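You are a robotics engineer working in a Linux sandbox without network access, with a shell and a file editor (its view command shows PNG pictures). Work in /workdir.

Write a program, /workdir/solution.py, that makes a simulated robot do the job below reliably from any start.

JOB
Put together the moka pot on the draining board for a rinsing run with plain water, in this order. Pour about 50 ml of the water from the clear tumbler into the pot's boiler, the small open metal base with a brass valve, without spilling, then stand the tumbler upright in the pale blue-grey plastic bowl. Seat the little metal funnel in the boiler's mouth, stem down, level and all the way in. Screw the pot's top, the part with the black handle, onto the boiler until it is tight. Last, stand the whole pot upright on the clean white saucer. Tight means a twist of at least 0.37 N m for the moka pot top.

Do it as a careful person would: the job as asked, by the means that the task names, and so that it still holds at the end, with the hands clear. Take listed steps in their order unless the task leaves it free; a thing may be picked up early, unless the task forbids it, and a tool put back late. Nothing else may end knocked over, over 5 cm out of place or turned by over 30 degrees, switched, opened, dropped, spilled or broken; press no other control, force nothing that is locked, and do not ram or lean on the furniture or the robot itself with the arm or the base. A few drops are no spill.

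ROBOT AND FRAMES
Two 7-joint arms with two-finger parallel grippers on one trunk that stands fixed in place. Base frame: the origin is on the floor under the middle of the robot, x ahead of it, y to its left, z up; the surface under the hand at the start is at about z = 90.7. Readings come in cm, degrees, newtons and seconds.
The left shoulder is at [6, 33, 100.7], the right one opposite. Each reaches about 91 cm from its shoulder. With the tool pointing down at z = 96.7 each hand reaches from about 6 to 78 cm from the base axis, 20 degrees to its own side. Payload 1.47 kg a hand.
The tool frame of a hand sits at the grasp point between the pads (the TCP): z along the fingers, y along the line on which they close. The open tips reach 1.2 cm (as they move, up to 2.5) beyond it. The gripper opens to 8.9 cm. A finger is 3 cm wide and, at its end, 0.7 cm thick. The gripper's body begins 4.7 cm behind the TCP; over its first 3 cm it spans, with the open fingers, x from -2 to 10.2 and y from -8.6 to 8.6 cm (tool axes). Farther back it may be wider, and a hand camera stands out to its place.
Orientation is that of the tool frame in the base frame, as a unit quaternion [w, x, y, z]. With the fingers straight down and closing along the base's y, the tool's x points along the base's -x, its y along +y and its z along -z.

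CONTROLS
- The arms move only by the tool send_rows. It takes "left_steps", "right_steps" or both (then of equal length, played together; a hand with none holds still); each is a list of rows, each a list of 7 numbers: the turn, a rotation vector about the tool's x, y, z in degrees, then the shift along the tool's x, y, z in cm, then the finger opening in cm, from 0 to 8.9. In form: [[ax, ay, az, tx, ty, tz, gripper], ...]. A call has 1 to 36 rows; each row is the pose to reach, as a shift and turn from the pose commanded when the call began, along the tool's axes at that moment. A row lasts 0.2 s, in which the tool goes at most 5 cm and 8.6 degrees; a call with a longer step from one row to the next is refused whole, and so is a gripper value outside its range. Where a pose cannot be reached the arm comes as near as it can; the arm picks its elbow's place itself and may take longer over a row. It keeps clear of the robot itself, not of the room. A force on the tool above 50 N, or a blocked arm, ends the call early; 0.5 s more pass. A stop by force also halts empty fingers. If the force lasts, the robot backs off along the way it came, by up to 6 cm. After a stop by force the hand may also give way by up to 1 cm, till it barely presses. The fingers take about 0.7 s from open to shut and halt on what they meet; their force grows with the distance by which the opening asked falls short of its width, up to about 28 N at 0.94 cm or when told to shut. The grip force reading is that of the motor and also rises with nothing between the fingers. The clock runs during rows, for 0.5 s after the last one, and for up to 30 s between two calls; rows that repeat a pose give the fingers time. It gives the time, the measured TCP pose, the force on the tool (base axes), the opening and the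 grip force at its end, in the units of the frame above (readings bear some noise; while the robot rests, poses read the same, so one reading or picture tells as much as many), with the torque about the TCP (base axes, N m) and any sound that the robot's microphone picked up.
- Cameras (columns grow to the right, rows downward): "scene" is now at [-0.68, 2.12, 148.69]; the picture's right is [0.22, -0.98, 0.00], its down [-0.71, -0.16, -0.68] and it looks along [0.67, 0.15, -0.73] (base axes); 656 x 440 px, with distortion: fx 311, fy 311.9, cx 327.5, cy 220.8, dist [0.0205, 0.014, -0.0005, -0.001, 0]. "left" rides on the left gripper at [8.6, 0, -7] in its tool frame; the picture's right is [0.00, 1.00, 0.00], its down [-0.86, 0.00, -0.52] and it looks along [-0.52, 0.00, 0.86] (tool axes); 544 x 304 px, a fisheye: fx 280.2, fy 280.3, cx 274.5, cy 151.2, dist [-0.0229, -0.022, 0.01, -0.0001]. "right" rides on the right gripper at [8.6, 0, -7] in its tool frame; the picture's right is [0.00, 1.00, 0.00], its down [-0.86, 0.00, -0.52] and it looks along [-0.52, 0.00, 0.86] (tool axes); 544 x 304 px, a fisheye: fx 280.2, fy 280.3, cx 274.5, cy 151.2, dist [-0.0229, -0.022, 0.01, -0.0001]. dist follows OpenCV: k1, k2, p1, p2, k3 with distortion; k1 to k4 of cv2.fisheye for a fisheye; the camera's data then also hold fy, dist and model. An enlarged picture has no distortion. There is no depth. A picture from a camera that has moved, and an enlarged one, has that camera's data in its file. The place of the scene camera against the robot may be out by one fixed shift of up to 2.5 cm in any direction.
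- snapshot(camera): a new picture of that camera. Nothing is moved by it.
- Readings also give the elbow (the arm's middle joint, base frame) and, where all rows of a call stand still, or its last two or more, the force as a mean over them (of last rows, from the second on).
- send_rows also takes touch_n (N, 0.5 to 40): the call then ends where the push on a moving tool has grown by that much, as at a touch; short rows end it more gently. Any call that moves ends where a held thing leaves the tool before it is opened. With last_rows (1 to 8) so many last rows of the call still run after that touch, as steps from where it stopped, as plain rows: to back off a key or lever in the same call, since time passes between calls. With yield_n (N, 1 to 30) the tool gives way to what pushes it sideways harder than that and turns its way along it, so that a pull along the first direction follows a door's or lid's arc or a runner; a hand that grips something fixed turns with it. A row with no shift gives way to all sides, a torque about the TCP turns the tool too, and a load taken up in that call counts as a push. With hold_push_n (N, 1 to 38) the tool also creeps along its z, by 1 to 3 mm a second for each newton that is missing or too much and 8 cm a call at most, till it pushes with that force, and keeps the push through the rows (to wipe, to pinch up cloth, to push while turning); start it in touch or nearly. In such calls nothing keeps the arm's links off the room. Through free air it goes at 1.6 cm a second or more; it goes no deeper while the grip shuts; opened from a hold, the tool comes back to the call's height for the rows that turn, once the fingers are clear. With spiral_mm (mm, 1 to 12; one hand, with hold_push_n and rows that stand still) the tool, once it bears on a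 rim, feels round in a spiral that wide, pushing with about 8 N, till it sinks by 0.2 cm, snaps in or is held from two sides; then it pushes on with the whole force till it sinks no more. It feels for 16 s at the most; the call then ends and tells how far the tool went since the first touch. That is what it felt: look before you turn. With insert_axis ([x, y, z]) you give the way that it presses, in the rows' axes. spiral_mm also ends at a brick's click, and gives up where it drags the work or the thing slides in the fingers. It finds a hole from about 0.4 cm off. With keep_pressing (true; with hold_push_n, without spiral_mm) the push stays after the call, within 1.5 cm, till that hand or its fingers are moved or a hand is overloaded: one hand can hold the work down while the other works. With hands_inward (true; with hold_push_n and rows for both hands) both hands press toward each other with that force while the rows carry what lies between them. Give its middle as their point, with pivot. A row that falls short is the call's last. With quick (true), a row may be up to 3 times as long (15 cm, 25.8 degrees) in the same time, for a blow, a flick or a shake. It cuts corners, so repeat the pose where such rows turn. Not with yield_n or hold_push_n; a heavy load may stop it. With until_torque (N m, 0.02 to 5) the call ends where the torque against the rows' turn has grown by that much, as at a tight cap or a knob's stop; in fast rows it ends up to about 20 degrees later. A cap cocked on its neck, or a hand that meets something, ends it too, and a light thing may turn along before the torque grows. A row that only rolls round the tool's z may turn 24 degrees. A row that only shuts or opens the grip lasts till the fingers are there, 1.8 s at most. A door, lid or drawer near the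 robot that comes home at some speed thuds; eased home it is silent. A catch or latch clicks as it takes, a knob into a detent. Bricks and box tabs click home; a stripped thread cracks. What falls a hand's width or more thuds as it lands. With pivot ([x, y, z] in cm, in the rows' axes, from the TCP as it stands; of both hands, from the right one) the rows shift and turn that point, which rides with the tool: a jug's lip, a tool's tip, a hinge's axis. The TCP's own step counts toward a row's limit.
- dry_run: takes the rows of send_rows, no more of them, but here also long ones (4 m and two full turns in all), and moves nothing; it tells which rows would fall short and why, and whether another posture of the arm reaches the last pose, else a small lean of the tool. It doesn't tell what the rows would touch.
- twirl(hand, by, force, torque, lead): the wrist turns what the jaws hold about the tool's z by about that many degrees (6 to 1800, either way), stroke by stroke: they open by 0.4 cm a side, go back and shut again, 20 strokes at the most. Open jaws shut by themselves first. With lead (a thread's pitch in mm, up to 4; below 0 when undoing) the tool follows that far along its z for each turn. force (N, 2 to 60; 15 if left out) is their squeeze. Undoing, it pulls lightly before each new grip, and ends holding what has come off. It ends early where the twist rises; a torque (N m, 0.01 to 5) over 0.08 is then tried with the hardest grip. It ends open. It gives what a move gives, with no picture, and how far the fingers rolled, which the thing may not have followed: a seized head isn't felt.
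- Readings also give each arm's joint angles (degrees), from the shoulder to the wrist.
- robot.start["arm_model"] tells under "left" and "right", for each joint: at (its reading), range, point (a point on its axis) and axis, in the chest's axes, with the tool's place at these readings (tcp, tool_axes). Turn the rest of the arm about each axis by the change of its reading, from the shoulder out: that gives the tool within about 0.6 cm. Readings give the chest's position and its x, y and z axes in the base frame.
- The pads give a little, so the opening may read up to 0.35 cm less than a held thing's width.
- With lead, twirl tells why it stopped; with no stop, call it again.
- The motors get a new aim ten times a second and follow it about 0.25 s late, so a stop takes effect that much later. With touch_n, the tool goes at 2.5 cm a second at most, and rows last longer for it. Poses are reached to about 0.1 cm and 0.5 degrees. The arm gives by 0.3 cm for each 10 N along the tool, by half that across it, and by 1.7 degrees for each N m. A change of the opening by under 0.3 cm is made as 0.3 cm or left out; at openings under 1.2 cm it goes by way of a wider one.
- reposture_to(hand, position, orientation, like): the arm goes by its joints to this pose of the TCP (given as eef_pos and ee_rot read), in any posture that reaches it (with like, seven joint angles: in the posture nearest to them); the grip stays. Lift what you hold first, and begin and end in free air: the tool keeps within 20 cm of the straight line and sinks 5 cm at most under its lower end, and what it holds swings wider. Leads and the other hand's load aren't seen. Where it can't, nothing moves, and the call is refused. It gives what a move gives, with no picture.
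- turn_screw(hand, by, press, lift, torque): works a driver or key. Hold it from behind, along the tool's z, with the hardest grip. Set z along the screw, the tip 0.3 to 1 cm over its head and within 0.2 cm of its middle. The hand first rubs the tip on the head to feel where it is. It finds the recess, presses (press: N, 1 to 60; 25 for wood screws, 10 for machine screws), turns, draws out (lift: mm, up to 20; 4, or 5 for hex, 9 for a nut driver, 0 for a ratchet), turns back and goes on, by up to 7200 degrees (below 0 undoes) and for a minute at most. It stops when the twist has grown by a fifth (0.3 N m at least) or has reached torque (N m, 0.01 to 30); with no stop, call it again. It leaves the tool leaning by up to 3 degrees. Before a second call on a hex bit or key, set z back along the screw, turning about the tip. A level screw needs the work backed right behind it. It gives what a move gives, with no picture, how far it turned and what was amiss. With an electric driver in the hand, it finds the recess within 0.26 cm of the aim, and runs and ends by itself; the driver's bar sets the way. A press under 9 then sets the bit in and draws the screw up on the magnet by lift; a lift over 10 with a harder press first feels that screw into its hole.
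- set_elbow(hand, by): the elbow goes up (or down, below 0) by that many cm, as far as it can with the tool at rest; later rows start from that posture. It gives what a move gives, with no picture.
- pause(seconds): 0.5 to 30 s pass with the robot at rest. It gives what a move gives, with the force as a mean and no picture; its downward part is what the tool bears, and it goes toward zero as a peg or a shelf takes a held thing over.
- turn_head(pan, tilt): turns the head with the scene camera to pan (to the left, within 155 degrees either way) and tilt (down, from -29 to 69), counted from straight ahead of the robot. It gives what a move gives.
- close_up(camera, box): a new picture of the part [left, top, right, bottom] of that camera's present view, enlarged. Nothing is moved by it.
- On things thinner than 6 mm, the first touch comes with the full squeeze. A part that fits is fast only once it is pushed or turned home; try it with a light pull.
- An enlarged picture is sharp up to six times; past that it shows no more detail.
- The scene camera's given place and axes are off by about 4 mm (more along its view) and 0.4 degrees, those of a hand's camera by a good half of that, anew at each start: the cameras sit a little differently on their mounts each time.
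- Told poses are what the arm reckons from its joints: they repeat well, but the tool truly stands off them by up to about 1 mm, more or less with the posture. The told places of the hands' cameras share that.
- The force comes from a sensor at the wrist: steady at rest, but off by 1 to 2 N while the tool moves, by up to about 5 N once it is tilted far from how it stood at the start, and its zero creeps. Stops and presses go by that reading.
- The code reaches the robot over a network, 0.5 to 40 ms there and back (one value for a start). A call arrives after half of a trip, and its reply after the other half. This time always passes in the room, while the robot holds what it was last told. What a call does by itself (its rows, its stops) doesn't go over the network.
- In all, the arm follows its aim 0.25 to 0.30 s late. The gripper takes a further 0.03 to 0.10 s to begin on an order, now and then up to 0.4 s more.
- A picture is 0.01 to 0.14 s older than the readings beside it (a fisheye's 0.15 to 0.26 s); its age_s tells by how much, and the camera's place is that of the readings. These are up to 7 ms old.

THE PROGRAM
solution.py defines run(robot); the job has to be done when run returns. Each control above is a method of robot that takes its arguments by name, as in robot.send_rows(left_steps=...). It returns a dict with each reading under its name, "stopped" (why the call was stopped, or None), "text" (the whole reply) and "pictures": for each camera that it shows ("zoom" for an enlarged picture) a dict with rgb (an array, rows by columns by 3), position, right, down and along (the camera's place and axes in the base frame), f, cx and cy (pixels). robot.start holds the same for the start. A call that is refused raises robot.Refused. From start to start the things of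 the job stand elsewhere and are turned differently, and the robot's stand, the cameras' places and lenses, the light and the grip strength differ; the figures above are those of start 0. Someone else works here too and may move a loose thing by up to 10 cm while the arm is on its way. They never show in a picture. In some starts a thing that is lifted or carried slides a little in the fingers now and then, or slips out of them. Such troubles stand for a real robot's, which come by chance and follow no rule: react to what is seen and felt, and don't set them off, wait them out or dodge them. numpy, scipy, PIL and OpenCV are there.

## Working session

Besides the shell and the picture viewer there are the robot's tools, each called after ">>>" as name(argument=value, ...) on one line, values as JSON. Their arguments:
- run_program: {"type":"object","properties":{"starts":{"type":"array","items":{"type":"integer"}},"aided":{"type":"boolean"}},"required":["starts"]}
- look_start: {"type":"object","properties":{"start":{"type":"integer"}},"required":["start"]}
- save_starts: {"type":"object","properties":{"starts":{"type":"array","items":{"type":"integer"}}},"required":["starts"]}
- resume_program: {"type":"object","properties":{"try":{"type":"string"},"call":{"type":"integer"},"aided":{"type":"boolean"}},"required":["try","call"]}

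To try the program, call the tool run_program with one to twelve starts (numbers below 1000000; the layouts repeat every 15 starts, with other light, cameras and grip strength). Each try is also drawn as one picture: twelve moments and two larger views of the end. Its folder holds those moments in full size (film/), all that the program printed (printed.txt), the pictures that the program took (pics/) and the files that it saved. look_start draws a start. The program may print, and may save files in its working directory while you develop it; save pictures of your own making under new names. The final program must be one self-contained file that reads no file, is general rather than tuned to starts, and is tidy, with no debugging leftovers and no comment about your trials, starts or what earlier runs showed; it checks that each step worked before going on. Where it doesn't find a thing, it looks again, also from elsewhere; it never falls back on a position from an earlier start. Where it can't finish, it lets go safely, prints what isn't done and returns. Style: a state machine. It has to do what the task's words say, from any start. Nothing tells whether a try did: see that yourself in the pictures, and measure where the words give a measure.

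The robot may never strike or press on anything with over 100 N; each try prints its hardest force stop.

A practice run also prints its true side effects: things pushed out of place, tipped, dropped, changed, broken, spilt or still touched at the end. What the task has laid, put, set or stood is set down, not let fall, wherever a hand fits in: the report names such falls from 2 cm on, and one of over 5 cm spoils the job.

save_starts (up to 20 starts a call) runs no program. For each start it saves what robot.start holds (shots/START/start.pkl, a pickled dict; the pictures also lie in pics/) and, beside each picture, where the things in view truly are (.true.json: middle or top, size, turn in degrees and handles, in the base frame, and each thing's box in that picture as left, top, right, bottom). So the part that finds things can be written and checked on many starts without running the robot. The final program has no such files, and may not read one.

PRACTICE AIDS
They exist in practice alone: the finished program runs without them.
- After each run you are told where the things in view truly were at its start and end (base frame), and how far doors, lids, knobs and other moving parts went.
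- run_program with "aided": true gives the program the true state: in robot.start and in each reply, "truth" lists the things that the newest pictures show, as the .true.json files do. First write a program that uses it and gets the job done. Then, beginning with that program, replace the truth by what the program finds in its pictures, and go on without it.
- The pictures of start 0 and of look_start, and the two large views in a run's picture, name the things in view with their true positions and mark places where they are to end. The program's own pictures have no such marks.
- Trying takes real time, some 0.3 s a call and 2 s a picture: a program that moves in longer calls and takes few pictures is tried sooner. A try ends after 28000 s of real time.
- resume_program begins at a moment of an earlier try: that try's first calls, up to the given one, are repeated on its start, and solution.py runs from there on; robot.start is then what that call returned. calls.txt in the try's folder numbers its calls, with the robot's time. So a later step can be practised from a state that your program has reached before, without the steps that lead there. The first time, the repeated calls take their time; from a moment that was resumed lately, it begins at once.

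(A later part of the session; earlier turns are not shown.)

```bash
cd /workdir; cat dev/src/20_vision.py dev/src/30_water.py
```

```text
# ---------------------------------------------------------------- pictures

class Picture:
    """An enlarged picture of a hand's camera, with that camera's place put right by shift."""

    def __init__(self, data, shift=np.zeros(3)):
        u, _, vt = np.linalg.svd(np.array([data['right'], data['down'], data['along']], float))
        self.eye = np.array(data['position'], float) + shift
        self.matrix = np.array([[data['f'], 0, data['cx']], [0, data['f'], data['cy']], [0, 0, 1]]) @ u @ vt
        self.rgb = cv2.GaussianBlur(np.asarray(data['rgb'], np.float32), (0, 0), 1.0) + 8.0

    def pixels(self, points):
        seen = (points - self.eye) @ self.matrix.T
        return seen[..., :2] / np.maximum(seen[..., 2:], 1e-6)

    def colours(self, points):
        """The colours at an array of points with two index axes; nan outside the picture."""
        return cv2.remap(self.rgb, self.pixels(points).astype(np.float32), None, cv2.INTER_LINEAR,
                         borderValue=(math.nan,) * 3)

    def plan(self, corner, cell, shape, z):
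        """The level plane at height z as seen from straight above: rows go along x, columns along y."""
        plane = np.column_stack([[0, cell, 0], [cell, 0, 0], [*corner, z] - self.eye])
        middle = np.array([corner[0] + cell * shape[0] / 2, corner[1] + cell * shape[1] / 2, z])
        pixels_a_cell = np.linalg.norm(self.matrix[0, :] - self.matrix[2, :] * (self.matrix[0] @ self.matrix[2])) \
            * cell / np.linalg.norm(middle - self.eye)
        rgb = cv2.GaussianBlur(self.rgb, (0, 0), max(0.3, 0.4 * pixels_a_cell))
        return cv2.warpPerspective(rgb, self.matrix @ plane, shape[::-1], borderValue=(math.nan,) * 3,
                                   flags=cv2.INTER_LINEAR | cv2.WARP_INVERSE_MAP)


def brightness(rgb):
    return np.log(rgb.mean(axis=-1))


def blueness(rgb):
    return np.log(rgb[..., 2] / rgb[..., 0])


@dataclass(frozen=True)
class Ring:
    """A level ring of a thing and what shows there.

    Edges: 'rise' and 'fall' get brighter or darker outward, 'edge' does either.
    Tones, against the board: 'dark', 'blue' and 'cool'.
    facing bounds the cosine between a point's outward direction and the way to the camera.
    """
    shows: str
    radius: float
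    height: float
    weight: float = 1.0
    facing: tuple = (-1.0, 1.0)
    corners: int = 0

    def points(self, count):
        """Points round the ring over the thing's foot, and the outward normal at each."""
        angles = (np.arange(count) + 0.5) * 2 * math.pi / count
        across, radii = angles, np.full(count, self.radius)
        if self.corners:
            sector = 2 * math.pi / self.corners
            across = (angles // sector + 0.5) * sector
            radii = radii * math.cos(sector / 2) / np.cos(angles - across)
        points = np.column_stack([radii * np.cos(angles), radii * np.sin(angles), np.full(count, self.height)])
        return points, np.column_stack([np.cos(across), np.sin(across), np.zeros(count)])


# What gives each thing away in a wide search.
SIGNS = {
    'tumbler': [Ring('fall', 3.66, 9.2), Ring('rise', 4.03, 9.2)],
    'bowl': [Ring('edge', 7.4, 7.55), Ring('blue', 6.6, 7.55), Ring('blue', 3.5, 7.55, 0.5)],
    'boiler': [Ring('rise', 2.48, 5.5), Ring('dark', 1.7, 5.5), Ring('edge', 3.4, 0.2), Ring('dark', 2.9, 2.0, 0.5)],
    'funnel': [Ring('rise', 2.35, 5.1, 1.5), Ring('dark', 1.5, 5.1, 0.5)],
    'top': [Ring('edge', 3.56, 7.0), Ring('rise', 0.95, 10.0, 0.7), Ring('dark', 0.5, 10.0, 0.7)],
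    'saucer': [Ring('edge', 7.5, 1.95), Ring('edge', 3.3, 1.0, 0.5), Ring('cool', 5.5, 1.95, 0.7)],
}

# The sharp edges by which each thing is measured.
OUTLINE = {
    'tumbler': [Ring('rise', 3.96, 9.15, facing=(-1.0, 0.3)), Ring('fall', 3.73, 9.2, facing=(0.3, 1.0))],
    'bowl': [Ring('edge', 7.4, 7.55)],
    'boiler': [Ring('rise', 2.5, 5.5), Ring('edge', 2.24, 5.5)],
    'funnel': [Ring('edge', 2.35, 5.1), Ring('edge', 1.99, 5.1)],
    'top': [Ring('edge', 3.65, 7.05, corners=10)],
    'saucer': [Ring('edge', 7.5, 1.95)],
}


def likeness(picture, rings, low, high, z, cell):
    """How well the rings show for each place of the foot on a grid from low to high (0 to 1)."""
    size = np.ceil((np.asarray(high) - low) / cell).astype(int) + 1
    border = math.ceil(max(ring.radius for ring in rings) / cell) + 1
    total = np.zeros(size, np.float32)
    for ring in rings:
        rgb = picture.plan(np.asarray(low) - border * cell, cell, tuple(size + 2 * border), z + ring.height)
        light, blue = brightness(rgb), blueness(rgb)
        if np.isnan(light).all():
            continue
        if ring.shows in ('rise', 'fall', 'edge'):
            slopes = np.array(np.gradient(cv2.GaussianBlur(light, (0, 0), 0.7))) * 3.0
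            if ring.shows == 'edge':
                tints = np.array(np.gradient(cv2.GaussianBlur(blue, (0, 0), 1.0))) * 4.0
                slopes = np.where((tints ** 2).sum(0) > (slopes ** 2).sum(0), tints, slopes)
            slopes = np.nan_to_num(slopes / np.sqrt((slopes ** 2).sum(0) + 0.07 ** 2))
            if ring.shows == 'edge':
                slopes = np.array([slopes[0] ** 2 - slopes[1] ** 2, 2 * slopes[0] * slopes[1]])
        else:
            darker, bluer = np.nanmedian(light) - light, blue - np.nanmedian(blue)
            tone = {'dark': (darker - 0.3) / 0.5, 'blue': (bluer - 0.08) / 0.1,
                    'cool': np.minimum(bluer / 0.05, (0.2 - bluer) / 0.05)}[ring.shows]
            tone = np.nan_to_num(np.clip(tone, 0, 1))
        points, normals = ring.points(40)
        for (i, j), (x, y, _) in zip(np.round(points[:, :2] / cell).astype(int) + border, normals):
            window = np.s_[..., i:i + size[0], j:j + size[1]]
            if ring.shows in ('rise', 'fall', 'edge'):
                a, b = {'rise': (x, y), 'fall': (-x, -y), 'edge': (x * x - y * y, 2 * x * y)}[ring.shows]
                total += ring.weight * (a * slopes[0][window] + b * slopes[1][window])
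            else:
                total += ring.weight * tone[window]
    return total / (40 * sum(ring.weight for ring in rings))


def peaks(scores, low, cell, count):
    """The best places of a likeness map as (score, [x, y]), no two within 2 cm."""
    scores, found, gap = scores.copy(), [], round(2.0 / cell)
    for _ in range(count):
        i, j = np.unravel_index(scores.argmax(), scores.shape)
        found.append((float(scores[i, j]), np.asarray(low) + cell * np.array([i, j])))
        scores[max(0, i - gap):i + gap + 1, max(0, j - gap):j + gap + 1] = -1
    return found


def trace(picture, rings, foot, axes, spread, reach=0.12):
    """Fits the rings to the edges near them.

    spread is how far x, y, z (cm) and the turns about them (degrees) may be off.
    Returns the foot, the axes and the share of the outline that lies on edges.
    """
    pivot = rings[0].height * UP
    parts = [ring.points(120) for ring in rings]
    points, normals = (np.concatenate(part) for part in zip(*parts))
    ring_of = [ring for ring in rings for _ in range(120)]
    toward = (picture.eye - foot) @ axes * [1, 1, 0]
    facing = normals @ toward / np.linalg.norm(toward)
    used = np.array([ring.facing[0] <= cosine <= ring.facing[1] for ring, cosine in zip(ring_of, facing)])
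    signs = np.array([{'rise': 1, 'fall': -1, 'edge': 0}[ring.shows] for ring in ring_of])[used, None]
    points, normals = points[used] - pivot, normals[used]
    spread = np.asarray(spread, float)

    def placed(change):
        turned = spin(change[3:] * spread[3:]) @ axes
        return foot + axes @ pivot + change[:3] * spread[:3], turned

    change = np.zeros(6)
    for window in (reach, 0.75 * reach, 0.5 * reach, 0.5 * reach):
        middle, turned = placed(change)
        at, out = middle + points @ turned.T, normals @ turned.T
        offsets = np.linspace(-window, window, 17)
        line = at[:, None] + offsets[:, None] * out[:, None]
        inner, outer = (picture.colours(line + side * 0.03 * out[:, None]) for side in (-1, 1))
        step = np.nan_to_num(outer - inner)
        strength = np.where(signs == 0, np.sqrt((step ** 2).mean(-1)), signs * step.mean(-1))
        index, best = np.arange(len(at)), strength[:, 1:-1].argmax(1) + 1
        before, peak, after = (strength[index, best + k] for k in (-1, 0, 1))
        contrast = peak / np.nan_to_num((inner + outer).mean(-1)[index, best] / 2, nan=1e3)
        weights = np.clip((contrast - 0.015) / 0.05, 0, 1) * (peak > before) * (peak > after)
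        fraction = 0.5 * (before - after) / np.minimum(before - 2 * peak + after, -1e-6) * (weights > 0)
        edges = picture.pixels(at + (offsets[best] + fraction * (offsets[1] - offsets[0]))[:, None] * out)
        along = picture.pixels(at + 0.01 * np.cross(turned[:, 2], out)) - picture.pixels(at)
        across = along[:, ::-1] * [1, -1] / np.linalg.norm(along, axis=1, keepdims=True)
        tolerance = 0.15 * reach * np.linalg.norm(along, axis=1).mean() / 0.01

        def misses(trial):
            middle, turned = placed(trial)
            return ((picture.pixels(middle + points @ turned.T) - edges) * across).sum(1) / tolerance

        change = least_squares(lambda trial: np.concatenate([weights * misses(trial), 0.5 * trial]),
                               change, loss='cauchy').x
    middle, turned = placed(change)
    return middle - turned @ pivot, turned, float(np.mean((weights > 0.2) * (np.abs(misses(change)) < 1.5)))


# ---------------------------------------------------------------- water

FLOOR = 1.2


def bore(height):
    """The tumbler's inner radius at a height above its foot."""
    return 3.27 + 0.05 * height


def volume_at(level):
    heights = np.linspace(FLOOR, level, 20)
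    return float(np.mean(math.pi * bore(heights) ** 2) * (level - FLOOR))


def kept_at(tilt):
    """The volume that the tumbler holds below its lip at a tilt."""
    top = SIZE['tumbler'][1]
    heights = np.linspace(FLOOR, top, 200)
    radii = bore(heights)
    chord = np.clip((bore(top) - (top - heights) / math.tan(math.radians(tilt))) / radii, -1, 1)
    return float(np.mean(radii ** 2 * (np.arccos(chord) - chord * np.sqrt(1 - chord ** 2))) * (top - FLOOR))


def tilt_keeping(volume):
    return brentq(lambda tilt: kept_at(tilt) - np.clip(volume, 2, 280), 5, 89)
```

```bash
cd /workdir; cat dev/src/40_job.py
```

```text
# ---------------------------------------------------------------- the job

@dataclass(frozen=True)
class Hold:
    """How a thing is taken: TCP height over its foot, and the openings before, asked and expected."""
    height: float
    before: float
    asked: float
    width: float


FROM_ABOVE = {'boiler': Hold(6.9, 7.2, 4.3, 4.95), 'funnel': Hold(6.9, 7.0, 4.2, 4.7),
              'top': Hold(6.0, WIDE, 0.0, 6.95), 'pot': Hold(10.55, WIDE, 0.0, 6.95),
              'tumbler': Hold(7.8, WIDE, 0.0, 7.85)}
FROM_SIDE = Hold(3.6, WIDE, 0.0, 7.45)
SIDE_PITCH, SIDE_SHORT = 60.0, 1.5
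WANTED_ML = 50.0
TIGHT = 0.56
BACK = 71.0


class Job:
    def __init__(self, robot):
        self.link = Link(robot)
        self.left, self.right = Arm(self.link, 'left'), Arm(self.link, 'right')
        self.eyes = Eyes(self.link)
        self.things = {}
        self.poured = 0.0

    # ---- planning

    def other(self, arm):
        return self.left if arm is self.right else self.right

    def besides(self, *names):
        return [thing for thing in self.things.values() if thing.name not in names]

    def merit(self, arm, poses, balls, *ignored):
        """How good poses are: None if out of reach or too tight, else the more room the better."""
        if not arm.reaches(*poses):
            return None
        room = clearance(poses, balls, self.besides(*ignored))
        if room < 0.4:
            return None
        balls = np.array(balls)
        depth = max((pose.at[0] + balls[:, :3] @ pose.axes[0] + balls[:, 3]).max() for pose in poses)
        return min(room, 3.0) - 0.4 * max(0.0, depth - BACK)

    @staticmethod
    def best(options):
        """The option with the highest merit out of (merit, option) pairs, or None."""
        options = [pair for pair in options if pair[0] is not None]
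        return max(options, key=lambda pair: pair[0])[1] if options else None

    def grasp_from_above(self, arm, thing, pitch=0.0):
        hold = FROM_ABOVE[thing.name]
        at = thing.foot + hold.height * UP
        outward = arm.outward(at)
        if thing.handle is None:
            headings = np.arange(-150, 151, 15) + outward
        else:
            headings = [outward + wrap(thing.handle + turn - outward) for turn in (180, 0)]
        options = []
        for psi in headings:
            grasp = Pose(at, psi, pitch)
            merit = self.merit(arm, [grasp], hand_balls(hold.before), thing.name)
            if merit is not None:
                spout_ahead = thing.handle is not None and abs(wrap(psi - thing.handle)) > 90
                options.append((merit + spout_ahead - abs(psi - outward) / 200, grasp))
        return self.best(options)

    def grasp_from_side(self, thing):
        options = []
        for psi in range(-130, 91, 5):
            grasp = Pose(thing.foot + FROM_SIDE.height * UP - SIDE_SHORT * heading(psi), psi, SIDE_PITCH)
            way = steps(self.before_side(grasp), [grasp], 2.0)
            merit = self.merit(self.left, way + [self.before_side(grasp)], hand_balls(WIDE), 'tumbler')
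            if merit is not None:
                options.append((merit - abs(psi + 60) / 60, grasp))
        return self.best(options)

    @staticmethod
    def before_side(grasp):
        return grasp.shifted(-8.0 * heading(grasp.psi) + 4.0 * UP)

    def placement(self, arm, foot, *ignored, headings=None):
        """The best pose in which the arm stands its load upright at foot, or None."""
        load, outward = arm.load, arm.outward(foot)
        pitch = math.degrees(math.atan2(load.axis[0], -load.axis[2]))
        options = []
        for psi in headings or np.arange(-150, 151, 15) + outward:
            pose = Pose(foot, psi, pitch).placing(load.foot, foot)
            merit = self.merit(arm, [pose], arm.balls(WIDE), load.name, *ignored)
            if merit is not None:
                options.append((merit - abs(psi - arm.pose.psi) / 200, pose))
        return self.best(options)

    @staticmethod
    def pouring(load, boiler, psi, tilt):
        """The pose that tilts the held tumbler with its lip just over the middle of the boiler's mouth."""
        radius, height = SIZE['tumbler']
        lip = load.foot + height * load.axis + radius * np.cross(load.axis, [0.0, 1.0, 0.0])
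        upright = math.degrees(math.atan2(load.axis[0], -load.axis[2]))
        over = 0.5 + 2.5 / math.tan(math.radians(max(tilt, 15) + 3))
        where = boiler.foot + (SIZE['boiler'][1] + over) * UP + 0.2 * heading(psi)
        return Pose(where, psi, upright - tilt).placing(lip, where)

    def pouring_heading(self, load, boiler, first, last):
        balls = hand_balls(FROM_SIDE.width) + load.balls()
        options = []
        for psi in range(-130, 61, 10):
            poses = [self.pouring(load, boiler, psi, tilt) for tilt in np.linspace(first, last, 4)]
            poses.append(self.pouring(load, boiler, psi, 0).raised_to(poses[0].at[2] + 8))
            merit = self.merit(self.left, poses, balls, 'tumbler', 'boiler')
            if merit is not None:
                options.append((merit - abs(psi + 60) / 60, psi))
        return self.best(options)

    def workable(self, boiler):
        """Whether the boiler stands where both hands can work on it, with room for the top's handle."""
        above = boiler.foot + 15.0 * UP
        crowd = self.besides('boiler', 'tumbler', 'funnel', 'top')
        return (all(arm.reaches(Pose(above, arm.outward(above))) for arm in (self.left, self.right))
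                and clearance([Pose(boiler.foot, 0.0)], [(0, 0, -5.5, 0)], crowd) > 7.5 - 4.5 * all(
                    thing.name == 'saucer' or apart(thing.foot, boiler.foot) > 15 for thing in crowd))

    def free_spot(self, name, fits):
        """The roomiest place between the things at which fits(thing) holds."""
        thing = self.things[name]
        feet = np.array([other.foot[:2] for other in self.things.values()], np.float32)
        hull = cv2.convexHull(feet)
        spots = []
        for x in np.arange(feet[:, 0].min(), feet[:, 0].max(), 1.5):
            for y in np.arange(feet[:, 1].min(), feet[:, 1].max(), 1.5):
                if cv2.pointPolygonTest(hull, (float(x), float(y)), True) > -1.5:
                    foot = np.array([x, y, thing.foot[2]])
                    room = clearance([Pose(foot, 0.0)], [(0, 0, 0, SIZE[name][0])], self.besides(name))
                    if room > 2.0:
                        spots.append((min(room, 6.0) - apart(foot, thing.foot) / 12, foot))
        for _, foot in sorted(spots, key=lambda spot: -spot[0]):
            if fits(replace(thing, foot=foot)):
                return foot
        raise Trouble(f'there is no free place for the {name}')

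    # ---- moving about

    def travel(self, arm, goal, *ignored):
        """Goes to the goal, as high as the things in between ask for."""
        start, balls = arm.pose, arm.balls()
        things = self.besides(*ignored, arm.load.name if arm.load else None)
        for z in np.arange(min(start.at[2], goal.at[2]), 135.0):
            ends = start.raised_to(z), goal.raised_to(z)
            way = [arm.leaned(pose) for pose in [ends[0]] + steps(ends[0], ends[1:], 2.0)]
            if clearance(way, balls, things) >= (1.2 if arm.load else 2.0):
                break
        gentle = arm.load is not None
        arm.move(*ends, goal, stride=2.5 if gentle else 4.5, eased=gentle)

    def park(self, arm):
        self.travel(arm, Pose(np.array([30.0, arm.sign * 46.0, 122.0]), -arm.sign * 10.0))

    def claim(self, arm):
        """Sends the other hand out of the way."""
        other = self.other(arm)
        if other.sign * other.pose.at[1] < 40:
            self.park(other)

    @staticmethod
    def viewpoint(thing, psi, aside=0.0):
        """A pose over a thing from which the hand's camera sees it past the fingers."""
        radius, height = SIZE[thing.name]
        return Pose(thing.foot + (height + 4.0 + 1.5 * radius) * UP - 2.5 * heading(psi)
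                    + aside * heading(psi + 90), psi)

    # ---- finding things

    def survey(self, arms):
        for arm in arms:
            self.travel(arm, Pose(np.array([38.0, arm.sign * 16.0, 128.0]), 0.0, 42.0))
        return self.eyes.survey(arms)

    def find(self, arm, name):
        """Looks for a thing from where the arm is; returns how far it lay from where it was thought to be."""
        known = self.things[name]
        seen = self.eyes.locate(arm, known, self.besides(name))
        if seen is None:
            raise Trouble(f'the {name} is not where it was')
        self.things[name] = seen
        return apart(seen.foot, known.foot)

    def watch(self, arm, name):
        """Puts a free hand where its camera sees a thing while the other hand works on it."""
        foot = self.things[name].foot
        psi = arm.sign * 100.0
        self.travel(arm, Pose(foot + 27.0 * heading(psi) + 25.0 * UP, psi, -12.0))

    # ---- handling things

    def close_on(self, arm, thing, hold):
        """Shuts the fingers on a thing and lifts it just off its place."""
        empty = arm.borne()
        width = arm.grip(hold.asked)
        if abs(width - hold.width) > 0.35:
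            arm.grip(hold.before)
            raise Trouble(f'the fingers met {width:.1f} cm, not the {thing.name}')
        arm.take_up(thing)
        arm.move(arm.pose.shifted(1.5 * UP), stride=0.6, eased=True)
        return arm.borne() - empty

    def take(self, arm, name, pitch=0.0):
        """Picks a thing up from above; returns its weight."""
        self.claim(arm)
        hold = FROM_ABOVE[name]
        arm.grip(hold.before)
        for _ in range(4):
            grasp = self.grasp_from_above(arm, self.things[name], pitch)
            if grasp is None:
                raise Trouble(f'the {arm.side} hand cannot get at the {name}')
            self.travel(arm, self.viewpoint(self.things[name], grasp.psi))
            if self.find(arm, name) < 1.5:
                break
        else:
            raise Trouble(f'the {name} is seen at ever new places')
        thing = self.things[name]
        psi = grasp.psi if thing.handle is None else grasp.psi + wrap(2 * (thing.handle - grasp.psi)) / 2
        grasp = Pose(thing.foot + hold.height * UP, psi, pitch)
        arm.move(grasp.shifted(4.5 * UP), stride=2.5)
        self.find(arm, name)
        if arm.feel(grasp, 0.5, 4.0) > 0.3:
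            raise Trouble(f'the hand touched something on its way down to the {name}')
        arm.move(grasp)
        weight = self.close_on(arm, thing, hold)
        self.eyes.in_hand(arm)
        return weight

    def lower(self, arm, pose, touch=2.0):
        """Lowers the load till it rests; returns how far over the pose that is."""
        arm.move(pose.shifted(1.0 * UP), stride=1.5, eased=True)
        if not arm.feel(pose.shifted(-1.0 * UP), 0.12, touch):
            raise Trouble(f'the {arm.load.name} met nothing to stand on')
        return arm.pose.at[2] - pose.at[2]

    def let_go(self, arm, opening):
        """Opens the fingers and notes where the load now stands."""
        pose, load = arm.pose, arm.load
        self.things[load.name] = replace(self.things[load.name], foot=pose.at + pose.axes @ load.foot)
        arm.grip(opening)
        arm.load = None

    def put(self, arm, pose, *ignored):
        """Stands the load down in this pose and lifts the hand off it."""
        name = arm.load.name
        self.travel(arm, pose.shifted(2.0 * UP))
        self.eyes.in_hand(arm)
        self.lower(arm, pose)
        self.let_go(arm, FROM_ABOVE[name].before)
        arm.move(arm.pose.shifted(6.0 * UP), stride=2.0)

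    def shift(self, name, fits):
        """Stands a thing at a free place that suits better, with a hand that reaches both."""
        for arm in (self.left, self.right):
            if arm.load is None and self.grasp_from_above(arm, self.things[name]):
                foot = self.free_spot(name, lambda moved: fits(moved) and self.grasp_from_above(arm, moved))
                self.take(arm, name)
                self.put(arm, self.placement(arm, foot))
                return
        raise Trouble(f'no free hand reaches the {name}')

    # ---- states: each does one step and names the next

    def look_round(self):
        self.things.update(self.survey([self.left, self.right]))
        missing = [name for name in SIZE if name != 'pot' and name not in self.things]
        if missing:
            raise Trouble(f'not found: {", ".join(missing)}')
        return 'calibrate'

    def calibrate(self):
        for arm in (self.right, self.left):
            self.claim(arm)
            near = min(('boiler', 'funnel'), key=lambda name: apart(self.things[name].foot, arm.shoulder))
            outward = arm.outward(self.things[near].foot)
            for turn in (-90, 90):
                self.travel(arm, self.viewpoint(self.things[near], outward + turn))
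                self.find(arm, near)
        return 'clear_way'

    def clear_way(self):
        if not self.workable(self.things['boiler']):
            self.shift('boiler', self.workable)
        if self.grasp_from_side(self.things['tumbler']) is None:
            self.shift('tumbler', self.grasp_from_side)
        return 'take_tumbler'

    def take_tumbler(self):
        arm = self.left
        self.claim(arm)
        arm.grip(WIDE)
        for _ in range(4):
            grasp = self.grasp_from_side(self.things['tumbler'])
            if grasp is None:
                return 'clear_way'
            self.travel(arm, self.before_side(grasp).shifted(6.0 * UP))
            if self.find(arm, 'tumbler') < 1.5:
                break
        thing = self.things['tumbler']
        grasp = replace(grasp, at=thing.foot + FROM_SIDE.height * UP - SIDE_SHORT * heading(grasp.psi))
        arm.move(self.before_side(grasp), stride=2.5)
        self.find(arm, 'tumbler')
        self.volume = self.eyes.water(arm, thing)
        if arm.feel(grasp, 0.5, 4.0) > 0.3:
            raise Trouble('the hand touched something on its way to the tumbler')
        arm.move(grasp)
        self.rest = grasp
        weight = self.close_on(arm, thing, FROM_SIDE)
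        print('tumbler weight', round(weight, 3))
        self.eyes.in_hand(arm)
        self.volume = self.volume or (weight - 2.5) * 102
        return 'pour'

    def pour(self):
        arm = self.left
        first = tilt_keeping(self.volume) - 12
        last = tilt_keeping(self.volume - (WANTED_ML - self.poured)) + 4
        self.watch(self.right, 'boiler')
        self.find(self.right, 'boiler')
        for _ in range(4):
            boiler = self.things['boiler']
            psi = self.pouring_heading(arm.load, boiler, first, last)
            if psi is None:
                raise Trouble('there is no room to pour')
            ready = self.pouring(arm.load, boiler, psi, first).shifted(5.0 * UP)
            upright = self.pouring(arm.load, boiler, psi, 0).raised_to(ready.at[2] + 2)
            self.travel(arm, upright)
            before = arm.borne()
            arm.move(ready, stride=1.5, eased=True)
            self.eyes.in_hand(arm)
            if self.find(self.right, 'boiler') < 0.5:
                break
            arm.move(upright, stride=1.5, eased=True)
        boiler = self.things['boiler']
        arm.move(self.pouring(arm.load, boiler, psi, first), stride=1.0, eased=True)
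        tilts = [*np.linspace(first, last, 16)[1:], *[last] * 5, *np.linspace(last, first, 7)[1:]]
        stopped = arm.follow([self.pouring(arm.load, boiler, psi, tilt) for tilt in tilts])
        arm.move(ready, upright, stride=1.5, eased=True)
        self.poured += (before - arm.borne()) * 102
        print('pour', psi, round(self.volume, 1), round(first, 1), round(last, 1), 'poured', round(self.poured, 1), stopped)
        self.eyes.in_hand(arm)
        self.find(self.right, 'boiler')
        return 'rest_tumbler'

    def rest_tumbler(self):
        arm = self.left
        self.travel(arm, self.rest.shifted(2.0 * UP))
        self.eyes.in_hand(arm)
        self.lower(arm, self.rest)
        self.let_go(arm, WIDE)
        arm.move(self.before_side(arm.pose), stride=1.5)
        self.find(arm, 'tumbler')
        self.eyes.water(arm, self.things['tumbler'])
        arm.move(arm.pose.shifted(8.0 * UP))
        return 'stow_tumbler'

    def stow_tumbler(self):
        arm = self.left
        self.claim(arm)
        bowl = self.things['bowl']
        self.travel(arm, self.viewpoint(bowl, arm.outward(bowl.foot)))
        self.find(arm, 'bowl')
        print('weight', self.take(arm, 'tumbler', pitch=15.0))
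        pose = self.placement(arm, self.things['bowl'].foot + 0.3 * UP, 'bowl')
        if pose is None:
            raise Trouble('the bowl is out of reach')
        self.travel(arm, pose.shifted(9.5 * UP))
        self.find(arm, 'bowl')
        pose = pose.placing(arm.load.foot, self.things['bowl'].foot + 0.3 * UP)
        self.eyes.in_hand(arm)
        print('bowl', self.lower(arm, pose))
        self.let_go(arm, WIDE)
        arm.move(arm.pose.shifted(9.0 * UP), stride=2.0)
        self.find(arm, 'tumbler')
        return 'seat_funnel'

    def seat_funnel(self):
        funnel = self.things['funnel']
        arms = [arm for arm in (self.right, self.left) if self.grasp_from_above(arm, funnel)]
        if not arms:
            raise Trouble('no hand can get at the funnel')
        arm = arms[0]
        print('weight', self.take(arm, 'funnel'))
        for _ in range(4):
            pose = self.placement(arm, self.things['boiler'].foot + 0.6 * UP, 'boiler')
            if pose is None:
                raise Trouble('the boiler is out of reach')
            self.travel(arm, pose.shifted(7.5 * UP - 2.5 * heading(pose.psi)))
            if self.find(arm, 'boiler') < 1.5:
                break
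        self.eyes.in_hand(arm)
        pose = pose.placing(arm.load.foot, self.things['boiler'].foot + 0.6 * UP)
        arm.move(pose.shifted(6.0 * UP), pose.shifted(3.0 * UP), stride=1.5)
        short = arm.feel(pose, 0.12, 3.0)
        print('funnel short', short)
        self.let_go(arm, 6.0)
        del self.things['funnel']
        self.travel(arm, self.viewpoint(self.things['boiler'], pose.psi))
        self.find(arm, 'boiler')
        return 'set_top'

    def set_top(self):
        arm = self.right
        print('weight', self.take(arm, 'top'))
        for _ in range(4):
            foot = self.things['boiler'].foot + 4.9 * UP
            psi = arm.outward(foot) + arm.ROLL
            pose = Pose(foot, psi).placing(arm.load.foot, foot)
            self.travel(arm, pose.shifted(4.0 * UP - 7.5 * heading(psi)))
            if self.find(arm, 'boiler') < 1.5:
                break
        self.eyes.in_hand(arm)
        pose = pose.placing(arm.load.foot, self.things['boiler'].foot + 4.9 * UP)
        arm.move(pose.shifted(2.5 * UP), stride=2.0, eased=True)
        arm.move(pose.shifted(1.5 * UP))
        print('top short', arm.feel(pose.shifted(-1.0 * UP), 0.12, 3.0) - 1.0)
        return 'run_thread'

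    def regrip(self, arm, axis):
        """Lets go of the top and takes it again half a turn back."""
        arm.grip(WIDE)
        psi = arm.pose.psi
        arm.move(Pose(axis + 4.0 * UP, psi), stride=2.0)
        arm.move(Pose(axis + 4.0 * UP, psi + 180))
        if arm.feel(Pose(axis, psi + 180), 0.5, 4.0) > 0.3:
            raise Trouble('the hand touched something on its way down to the top')
        return arm.grip(0.0)

    def run_thread(self):
        arm = self.right
        axis = arm.pose.at
        axis[2] = self.things['boiler'].foot[2] + FROM_ABOVE['pot'].height
        for stroke in (320, 180, 180):
            rows = [[0, 0, float(roll), 0, 0, 0, arm.asked] for roll in np.linspace(0, stroke, stroke // 9 + 1)[1:]]
            stopped = arm.send(rows, hold_push_n=12.0, until_torque=0.3)
            print('stroke', stopped, arm.pose.at - axis, arm.reading('torque'), arm.reading('contact_force'))
            self.eyes.in_hand(arm)
            print('regrip', self.regrip(arm, axis))
        return 'tighten'

    def tighten(self):
        arm, helper = self.right, self.left
        arm.grip(WIDE)
        pot = Thing('pot', arm.pose.at - FROM_ABOVE['pot'].height * UP, 0.0)
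        del self.things['top'], self.things['boiler']
        self.things['pot'] = pot
        print('pot weight', self.close_on(arm, pot, FROM_ABOVE['pot']))
        foot = np.array([46.0, -3.0, BOARD + 18.0])
        self.travel(arm, Pose(foot, arm.outward(foot) + 100).placing(arm.load.foot, foot))
        self.eyes.in_hand(arm)
        psi = -55.0
        hold = Pose(foot + 1.3 * UP - 0.8 * heading(psi), psi, 90.0)
        helper.grip(WIDE)
        self.travel(helper, hold.shifted(-11.0 * heading(psi)), 'pot')
        self.eyes.in_hand(helper)
        if helper.feel(hold, 0.5, 4.0) > 0.3:
            raise Trouble('the left hand touched something on its way to the boiler')
        print('boiler width', helper.grip(0.0))
        self.link('pause', seconds=0.5)
        slack = arm.reading('torque')[2]
        twist = 0.0
        while twist < TIGHT - 0.05 and arm.pose.psi > arm.outward(foot) - arm.ROLL + 5:
            count = int(min(36, (arm.pose.psi - arm.outward(foot) + arm.ROLL) // 1.5))
            rows = [[0, 0, 1.5 * k, 0, 0, 0, arm.asked] for k in range(1, count + 1)]
            arm.send(rows, until_torque=max(0.03, TIGHT - 0.05 - twist))
            self.link('pause', seconds=0.5)
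            twist = arm.reading('torque')[2] - slack
            print('twist', round(twist, 2), round(arm.pose.psi - arm.outward(foot) - 100), helper.reading('torque'))
        helper.grip(WIDE)
        helper.move(hold.shifted(-11.0 * heading(psi)), stride=2.5)
        self.eyes.in_hand(helper)
        self.park(helper)
        return 'serve'

    def serve(self):
        arm = self.right
        for _ in range(4):
            pose = self.placement(arm, self.things['saucer'].foot + 0.9 * UP, 'saucer')
            if pose is None:
                raise Trouble('the saucer is out of reach')
            self.travel(arm, pose.shifted(5.0 * UP - 12.0 * heading(pose.psi + 90)))
            if self.find(arm, 'saucer') < 1.5:
                break
        pose = pose.placing(arm.load.foot, self.things['saucer'].foot + 0.9 * UP)
        self.travel(arm, pose.shifted(3.0 * UP))
        self.eyes.in_hand(arm)
        print('saucer', self.lower(arm, pose))
        self.let_go(arm, WIDE)
        self.travel(arm, self.viewpoint(self.things['pot'], pose.psi))
        self.eyes.in_hand(arm)
        self.park(arm)
        return None

    def run(self):
        state = 'look_round'
        while state:
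            print('==', state, self.link.readings['time_s'])
            try:
                state = getattr(self, state)()
            except Trouble as trouble:
                print('TROUBLE', trouble)
                return


def run(robot):
    Job(robot).run()
```

```bash
cd /workdir; cat dev/src/90_aided.py dev/mk.sh dev/logs.py dev/vt.py; cat dev/e10.py
```

```text
import json
TRUE = {'tumbler': 'tumbler', 'bowl': 'small plastic bowl', 'boiler': 'moka pot boiler', 'funnel': 'moka pot funnel',
        'top': 'moka pot top', 'saucer': 'saucer'}
def true_thing(truth, name):
    T = {t['name']: t for t in truth}
    if name == 'bowl' and 'suds bowl' in T: return Thing(name, np.array(T['suds bowl']['top']) - .3 * UP)
    if TRUE[name] not in T: return None
    t = T[TRUE[name]]; c = np.array(t['centre'], float)
    c[2] = (c[2] + sum(t['foot_top_z']) / 2) / 2 - {'top': 3.47}.get(name, SIZE[name][1] / 2)
    if name == 'top':
        c -= 1.3 * heading(t['yaw'])
        if 'moka pot lid' in T: c[:2] = (c[:2] + T['moka pot lid']['centre'][:2]) / 2
        return Thing(name, c, t['yaw'])
    return Thing(name, c)
class Eyes:
    def __init__(s, link): s.link = link; s.log = []
    def rec(s, tag, arm, rep, **kw):
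        s.log.append(dict(tag=tag, side=arm.side, at=arm.reading('eef_pos'), rot=arm.reading('ee_rot'), opening=arm.reading('opening'), load=arm.load and arm.load.name,
                          time=s.link.readings['time_s'], truth=rep.get('truth'), **kw))
        json.dump(s.log, open('log.json', 'w'))
    def snap(s, arm, tag):
        rep = s.link('snapshot', camera=arm.side); s.rec(tag, arm, rep); return rep
    def px(s, p, P):
        q = np.array([p['right'], p['down'], p['along']]) @ (P - np.array(p['position'])); r = math.hypot(q[0], q[1]); th = math.atan2(r, q[2])
        th *= 1 + p['dist'][0] * th ** 2 + p['dist'][1] * th ** 4
        return q[0] / r * th * p['f'] + p['cx'], q[1] / r * th * p['f'] + p['cy'], p['f'] / np.linalg.norm(q)
    def zoom(s, arm, rep, P, r, tag):
        u, v, k = s.px(rep['pictures'][arm.side], P); half = min(150, max(46, r * k))
        u = min(max(u, half), 543 - half); v = min(max(v, half), 303 - half)
        s.rec(tag, arm, s.link('close_up', camera=arm.side, box=[u - half, v - half, u + half, v + half]))
    def survey(s, arms):
        out = {}
        for arm in arms:
            rep = s.snap(arm, 'survey')
            for box in ([62, 0, 282, 220], [262, 0, 482, 220]):
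                s.rec('survey zoom', arm, s.link('close_up', camera=arm.side, box=box))
            for n in TRUE:
                t = true_thing(rep['truth'], n)
                if t: out[n] = t
        return out
    def locate(s, arm, known, others):
        rep = s.snap(arm, 'locate ' + known.name)
        t = true_thing(rep['truth'], known.name)
        if t is None:
            print('   not listed:', known.name); return known
        if apart(t.foot, known.foot) > .4: print('   MOVED', known.name, known.foot.round(1), t.foot.round(1), 'hand', arm.side, arm.reading('eef_pos'), 't', s.link.readings['time_s'])
        r, h = SIZE[t.name]
        s.zoom(arm, rep, t.foot + h * .6 * UP, math.hypot(r, h * .4) + 1.2 + 1.8 * (t.name == 'top'), 'zoom ' + known.name)
        return t
    def water(s, arm, thing): return None
    def in_hand(s, arm):
        rep = s.snap(arm, 'hand')
        if not arm.load: return
        n = {'pot': 'top'}.get(arm.load.name, arm.load.name); t = true_thing(rep['truth'], n)
        if t is None: print('   held not listed', n); return
        tt = [x for x in rep['truth'] if x['name'] == TRUE[n]][0]
        pose = arm.pose; h = {'top': 3.47}.get(n, SIZE[n][1] / 2)
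        c = pose.axes.T @ (t.foot + h * UP - pose.at); e = arm.load.foot + arm.load.axis * (h + 4.55 * (arm.load.name == 'pot'))
        print('   in hand', n, (c - e).round(2), 'tilt', tt['tilt'], 'expected', round(math.degrees(math.acos(min(1, (pose.axes @ arm.load.axis)[2])))), 'w', arm.reading('opening'))
#!/bin/bash
cd /workdir; cat dev/src/10_motion.py dev/src/30_water.py dev/src/40_job.py dev/src/90_aided.py > solution.py; python3 -c "import solution"
import json,glob,os,re
def entries(run):
    """log entries of a run, each with its picture's path"""
    L=json.load(open(run+'/log.json'))
    pics=sorted([f for f in glob.glob(run+'/pics/*.png') if not os.path.basename(f).startswith('000_')],key=lambda f:int(os.path.basename(f).split('_')[0]))
    pics=pics[-len(L):]
    for e,f in zip(L,pics): e['pic']=f
    return L
if __name__=='__main__':
    import sys
    for e in entries(sys.argv[1]):
        print(os.path.basename(e['pic']),e['tag'],e['side'],e['load'],e['at'],e['time'],[(t['name'][9:12],t['centre'],t['tilt']) for t in e['truth'] if t['name'] in('moka pot funnel','moka pot boiler')] if len(sys.argv)>2 else '')
import sys,json,glob,os,time
sys.path.insert(0,'/workdir/dev')
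from logs import entries
from PIL import Image
src=''.join(open('/workdir/dev/src/'+f).read() for f in ('10_motion.py','20_vision.py','30_water.py'))
src+=open('/workdir/dev/src/90_aided.py').read().split('class Eyes')[0]
exec(src)
def load(f):
    p=json.load(open(f.replace('.png','.json'))); p['rgb']=np.array(Image.open(f).convert('RGB')); return p
def draw(pic,rings,foot,axes,img=None,col=(0,255,0)):
    if img is None: img=np.ascontiguousarray(np.clip(pic.rgb-8,0,255).astype(np.uint8))
    for r in rings:
        for u,v in pic.pixels(foot+r.points(60)[0]@axes.T):
            if abs(u)<2000 and abs(v)<2000: cv2.circle(img,(int(round(u)),int(round(v))),1,col,-1)
    return img
np.set_printoptions(precision=2,suppress=True,linewidth=200)
def run(robot):
    rep = robot.pause(seconds=.5); robot.start.update(rep)
    b = Bot(robot); h = 'right'; grip(b, h, 0, 3)
    p, R = b.pose(h); psi, _ = angles(R, 60)
    c = np.array([42.85, 10.26, 98.05])
    def f(tag):
        r = b.last
        print(tag, r['time_s'], (np.array(r['right_eef_pos']) - c).round(2), (np.array(r.get('right_mean force', r['right_contact_force'])) - f0).round(2), r['right_torque'], r['right_opening'], (r['stopped'] or '')[:50])
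    def fun():
        rep = robot.snapshot(camera='right'); print('     ', [(t['name'][9:], t['centre'], t.get('tilt')) for t in rep['truth'] if t['name'] in ('moka pot funnel', 'moka pot boiler')])
    for k, (dx, dy) in enumerate(((-.13, .05), (.1, .13), (.03, -.16), (.2, -.05))):
        q = c + [dx, dy, 0]
        play(b, h, line(b, h, psi, [(q + 2.8 * UP, psi, 0)], v=1)); play(b, h, line(b, h, psi, [(q + 2.1 * UP, psi, 0)], v=.3))
        f0 = np.array(b.note(robot.pause(seconds=.5))['right_mean force'])
        play(b, h, line(b, h, psi, [(q + 1.2 * UP, psi, 0)], v=.06), touch_n=1.2); f('touch')
        step = np.zeros(3)
        for i in range(6):
            if b.pose(h)[0][2] < c[2] + 1.35: break
            s = b.pose(h)[1].T @ step
            b.note(robot.send_rows(right_steps=[[0, 0, 0, s[0], s[1], 0, 0]] * 5, hold_push_n=2)); f('  press')
            F = np.array(b.last.get('right_mean force', b.last['right_contact_force'])) - f0; F[2] = 0
            step = F / np.linalg.norm(F) * .08
        fun()
```

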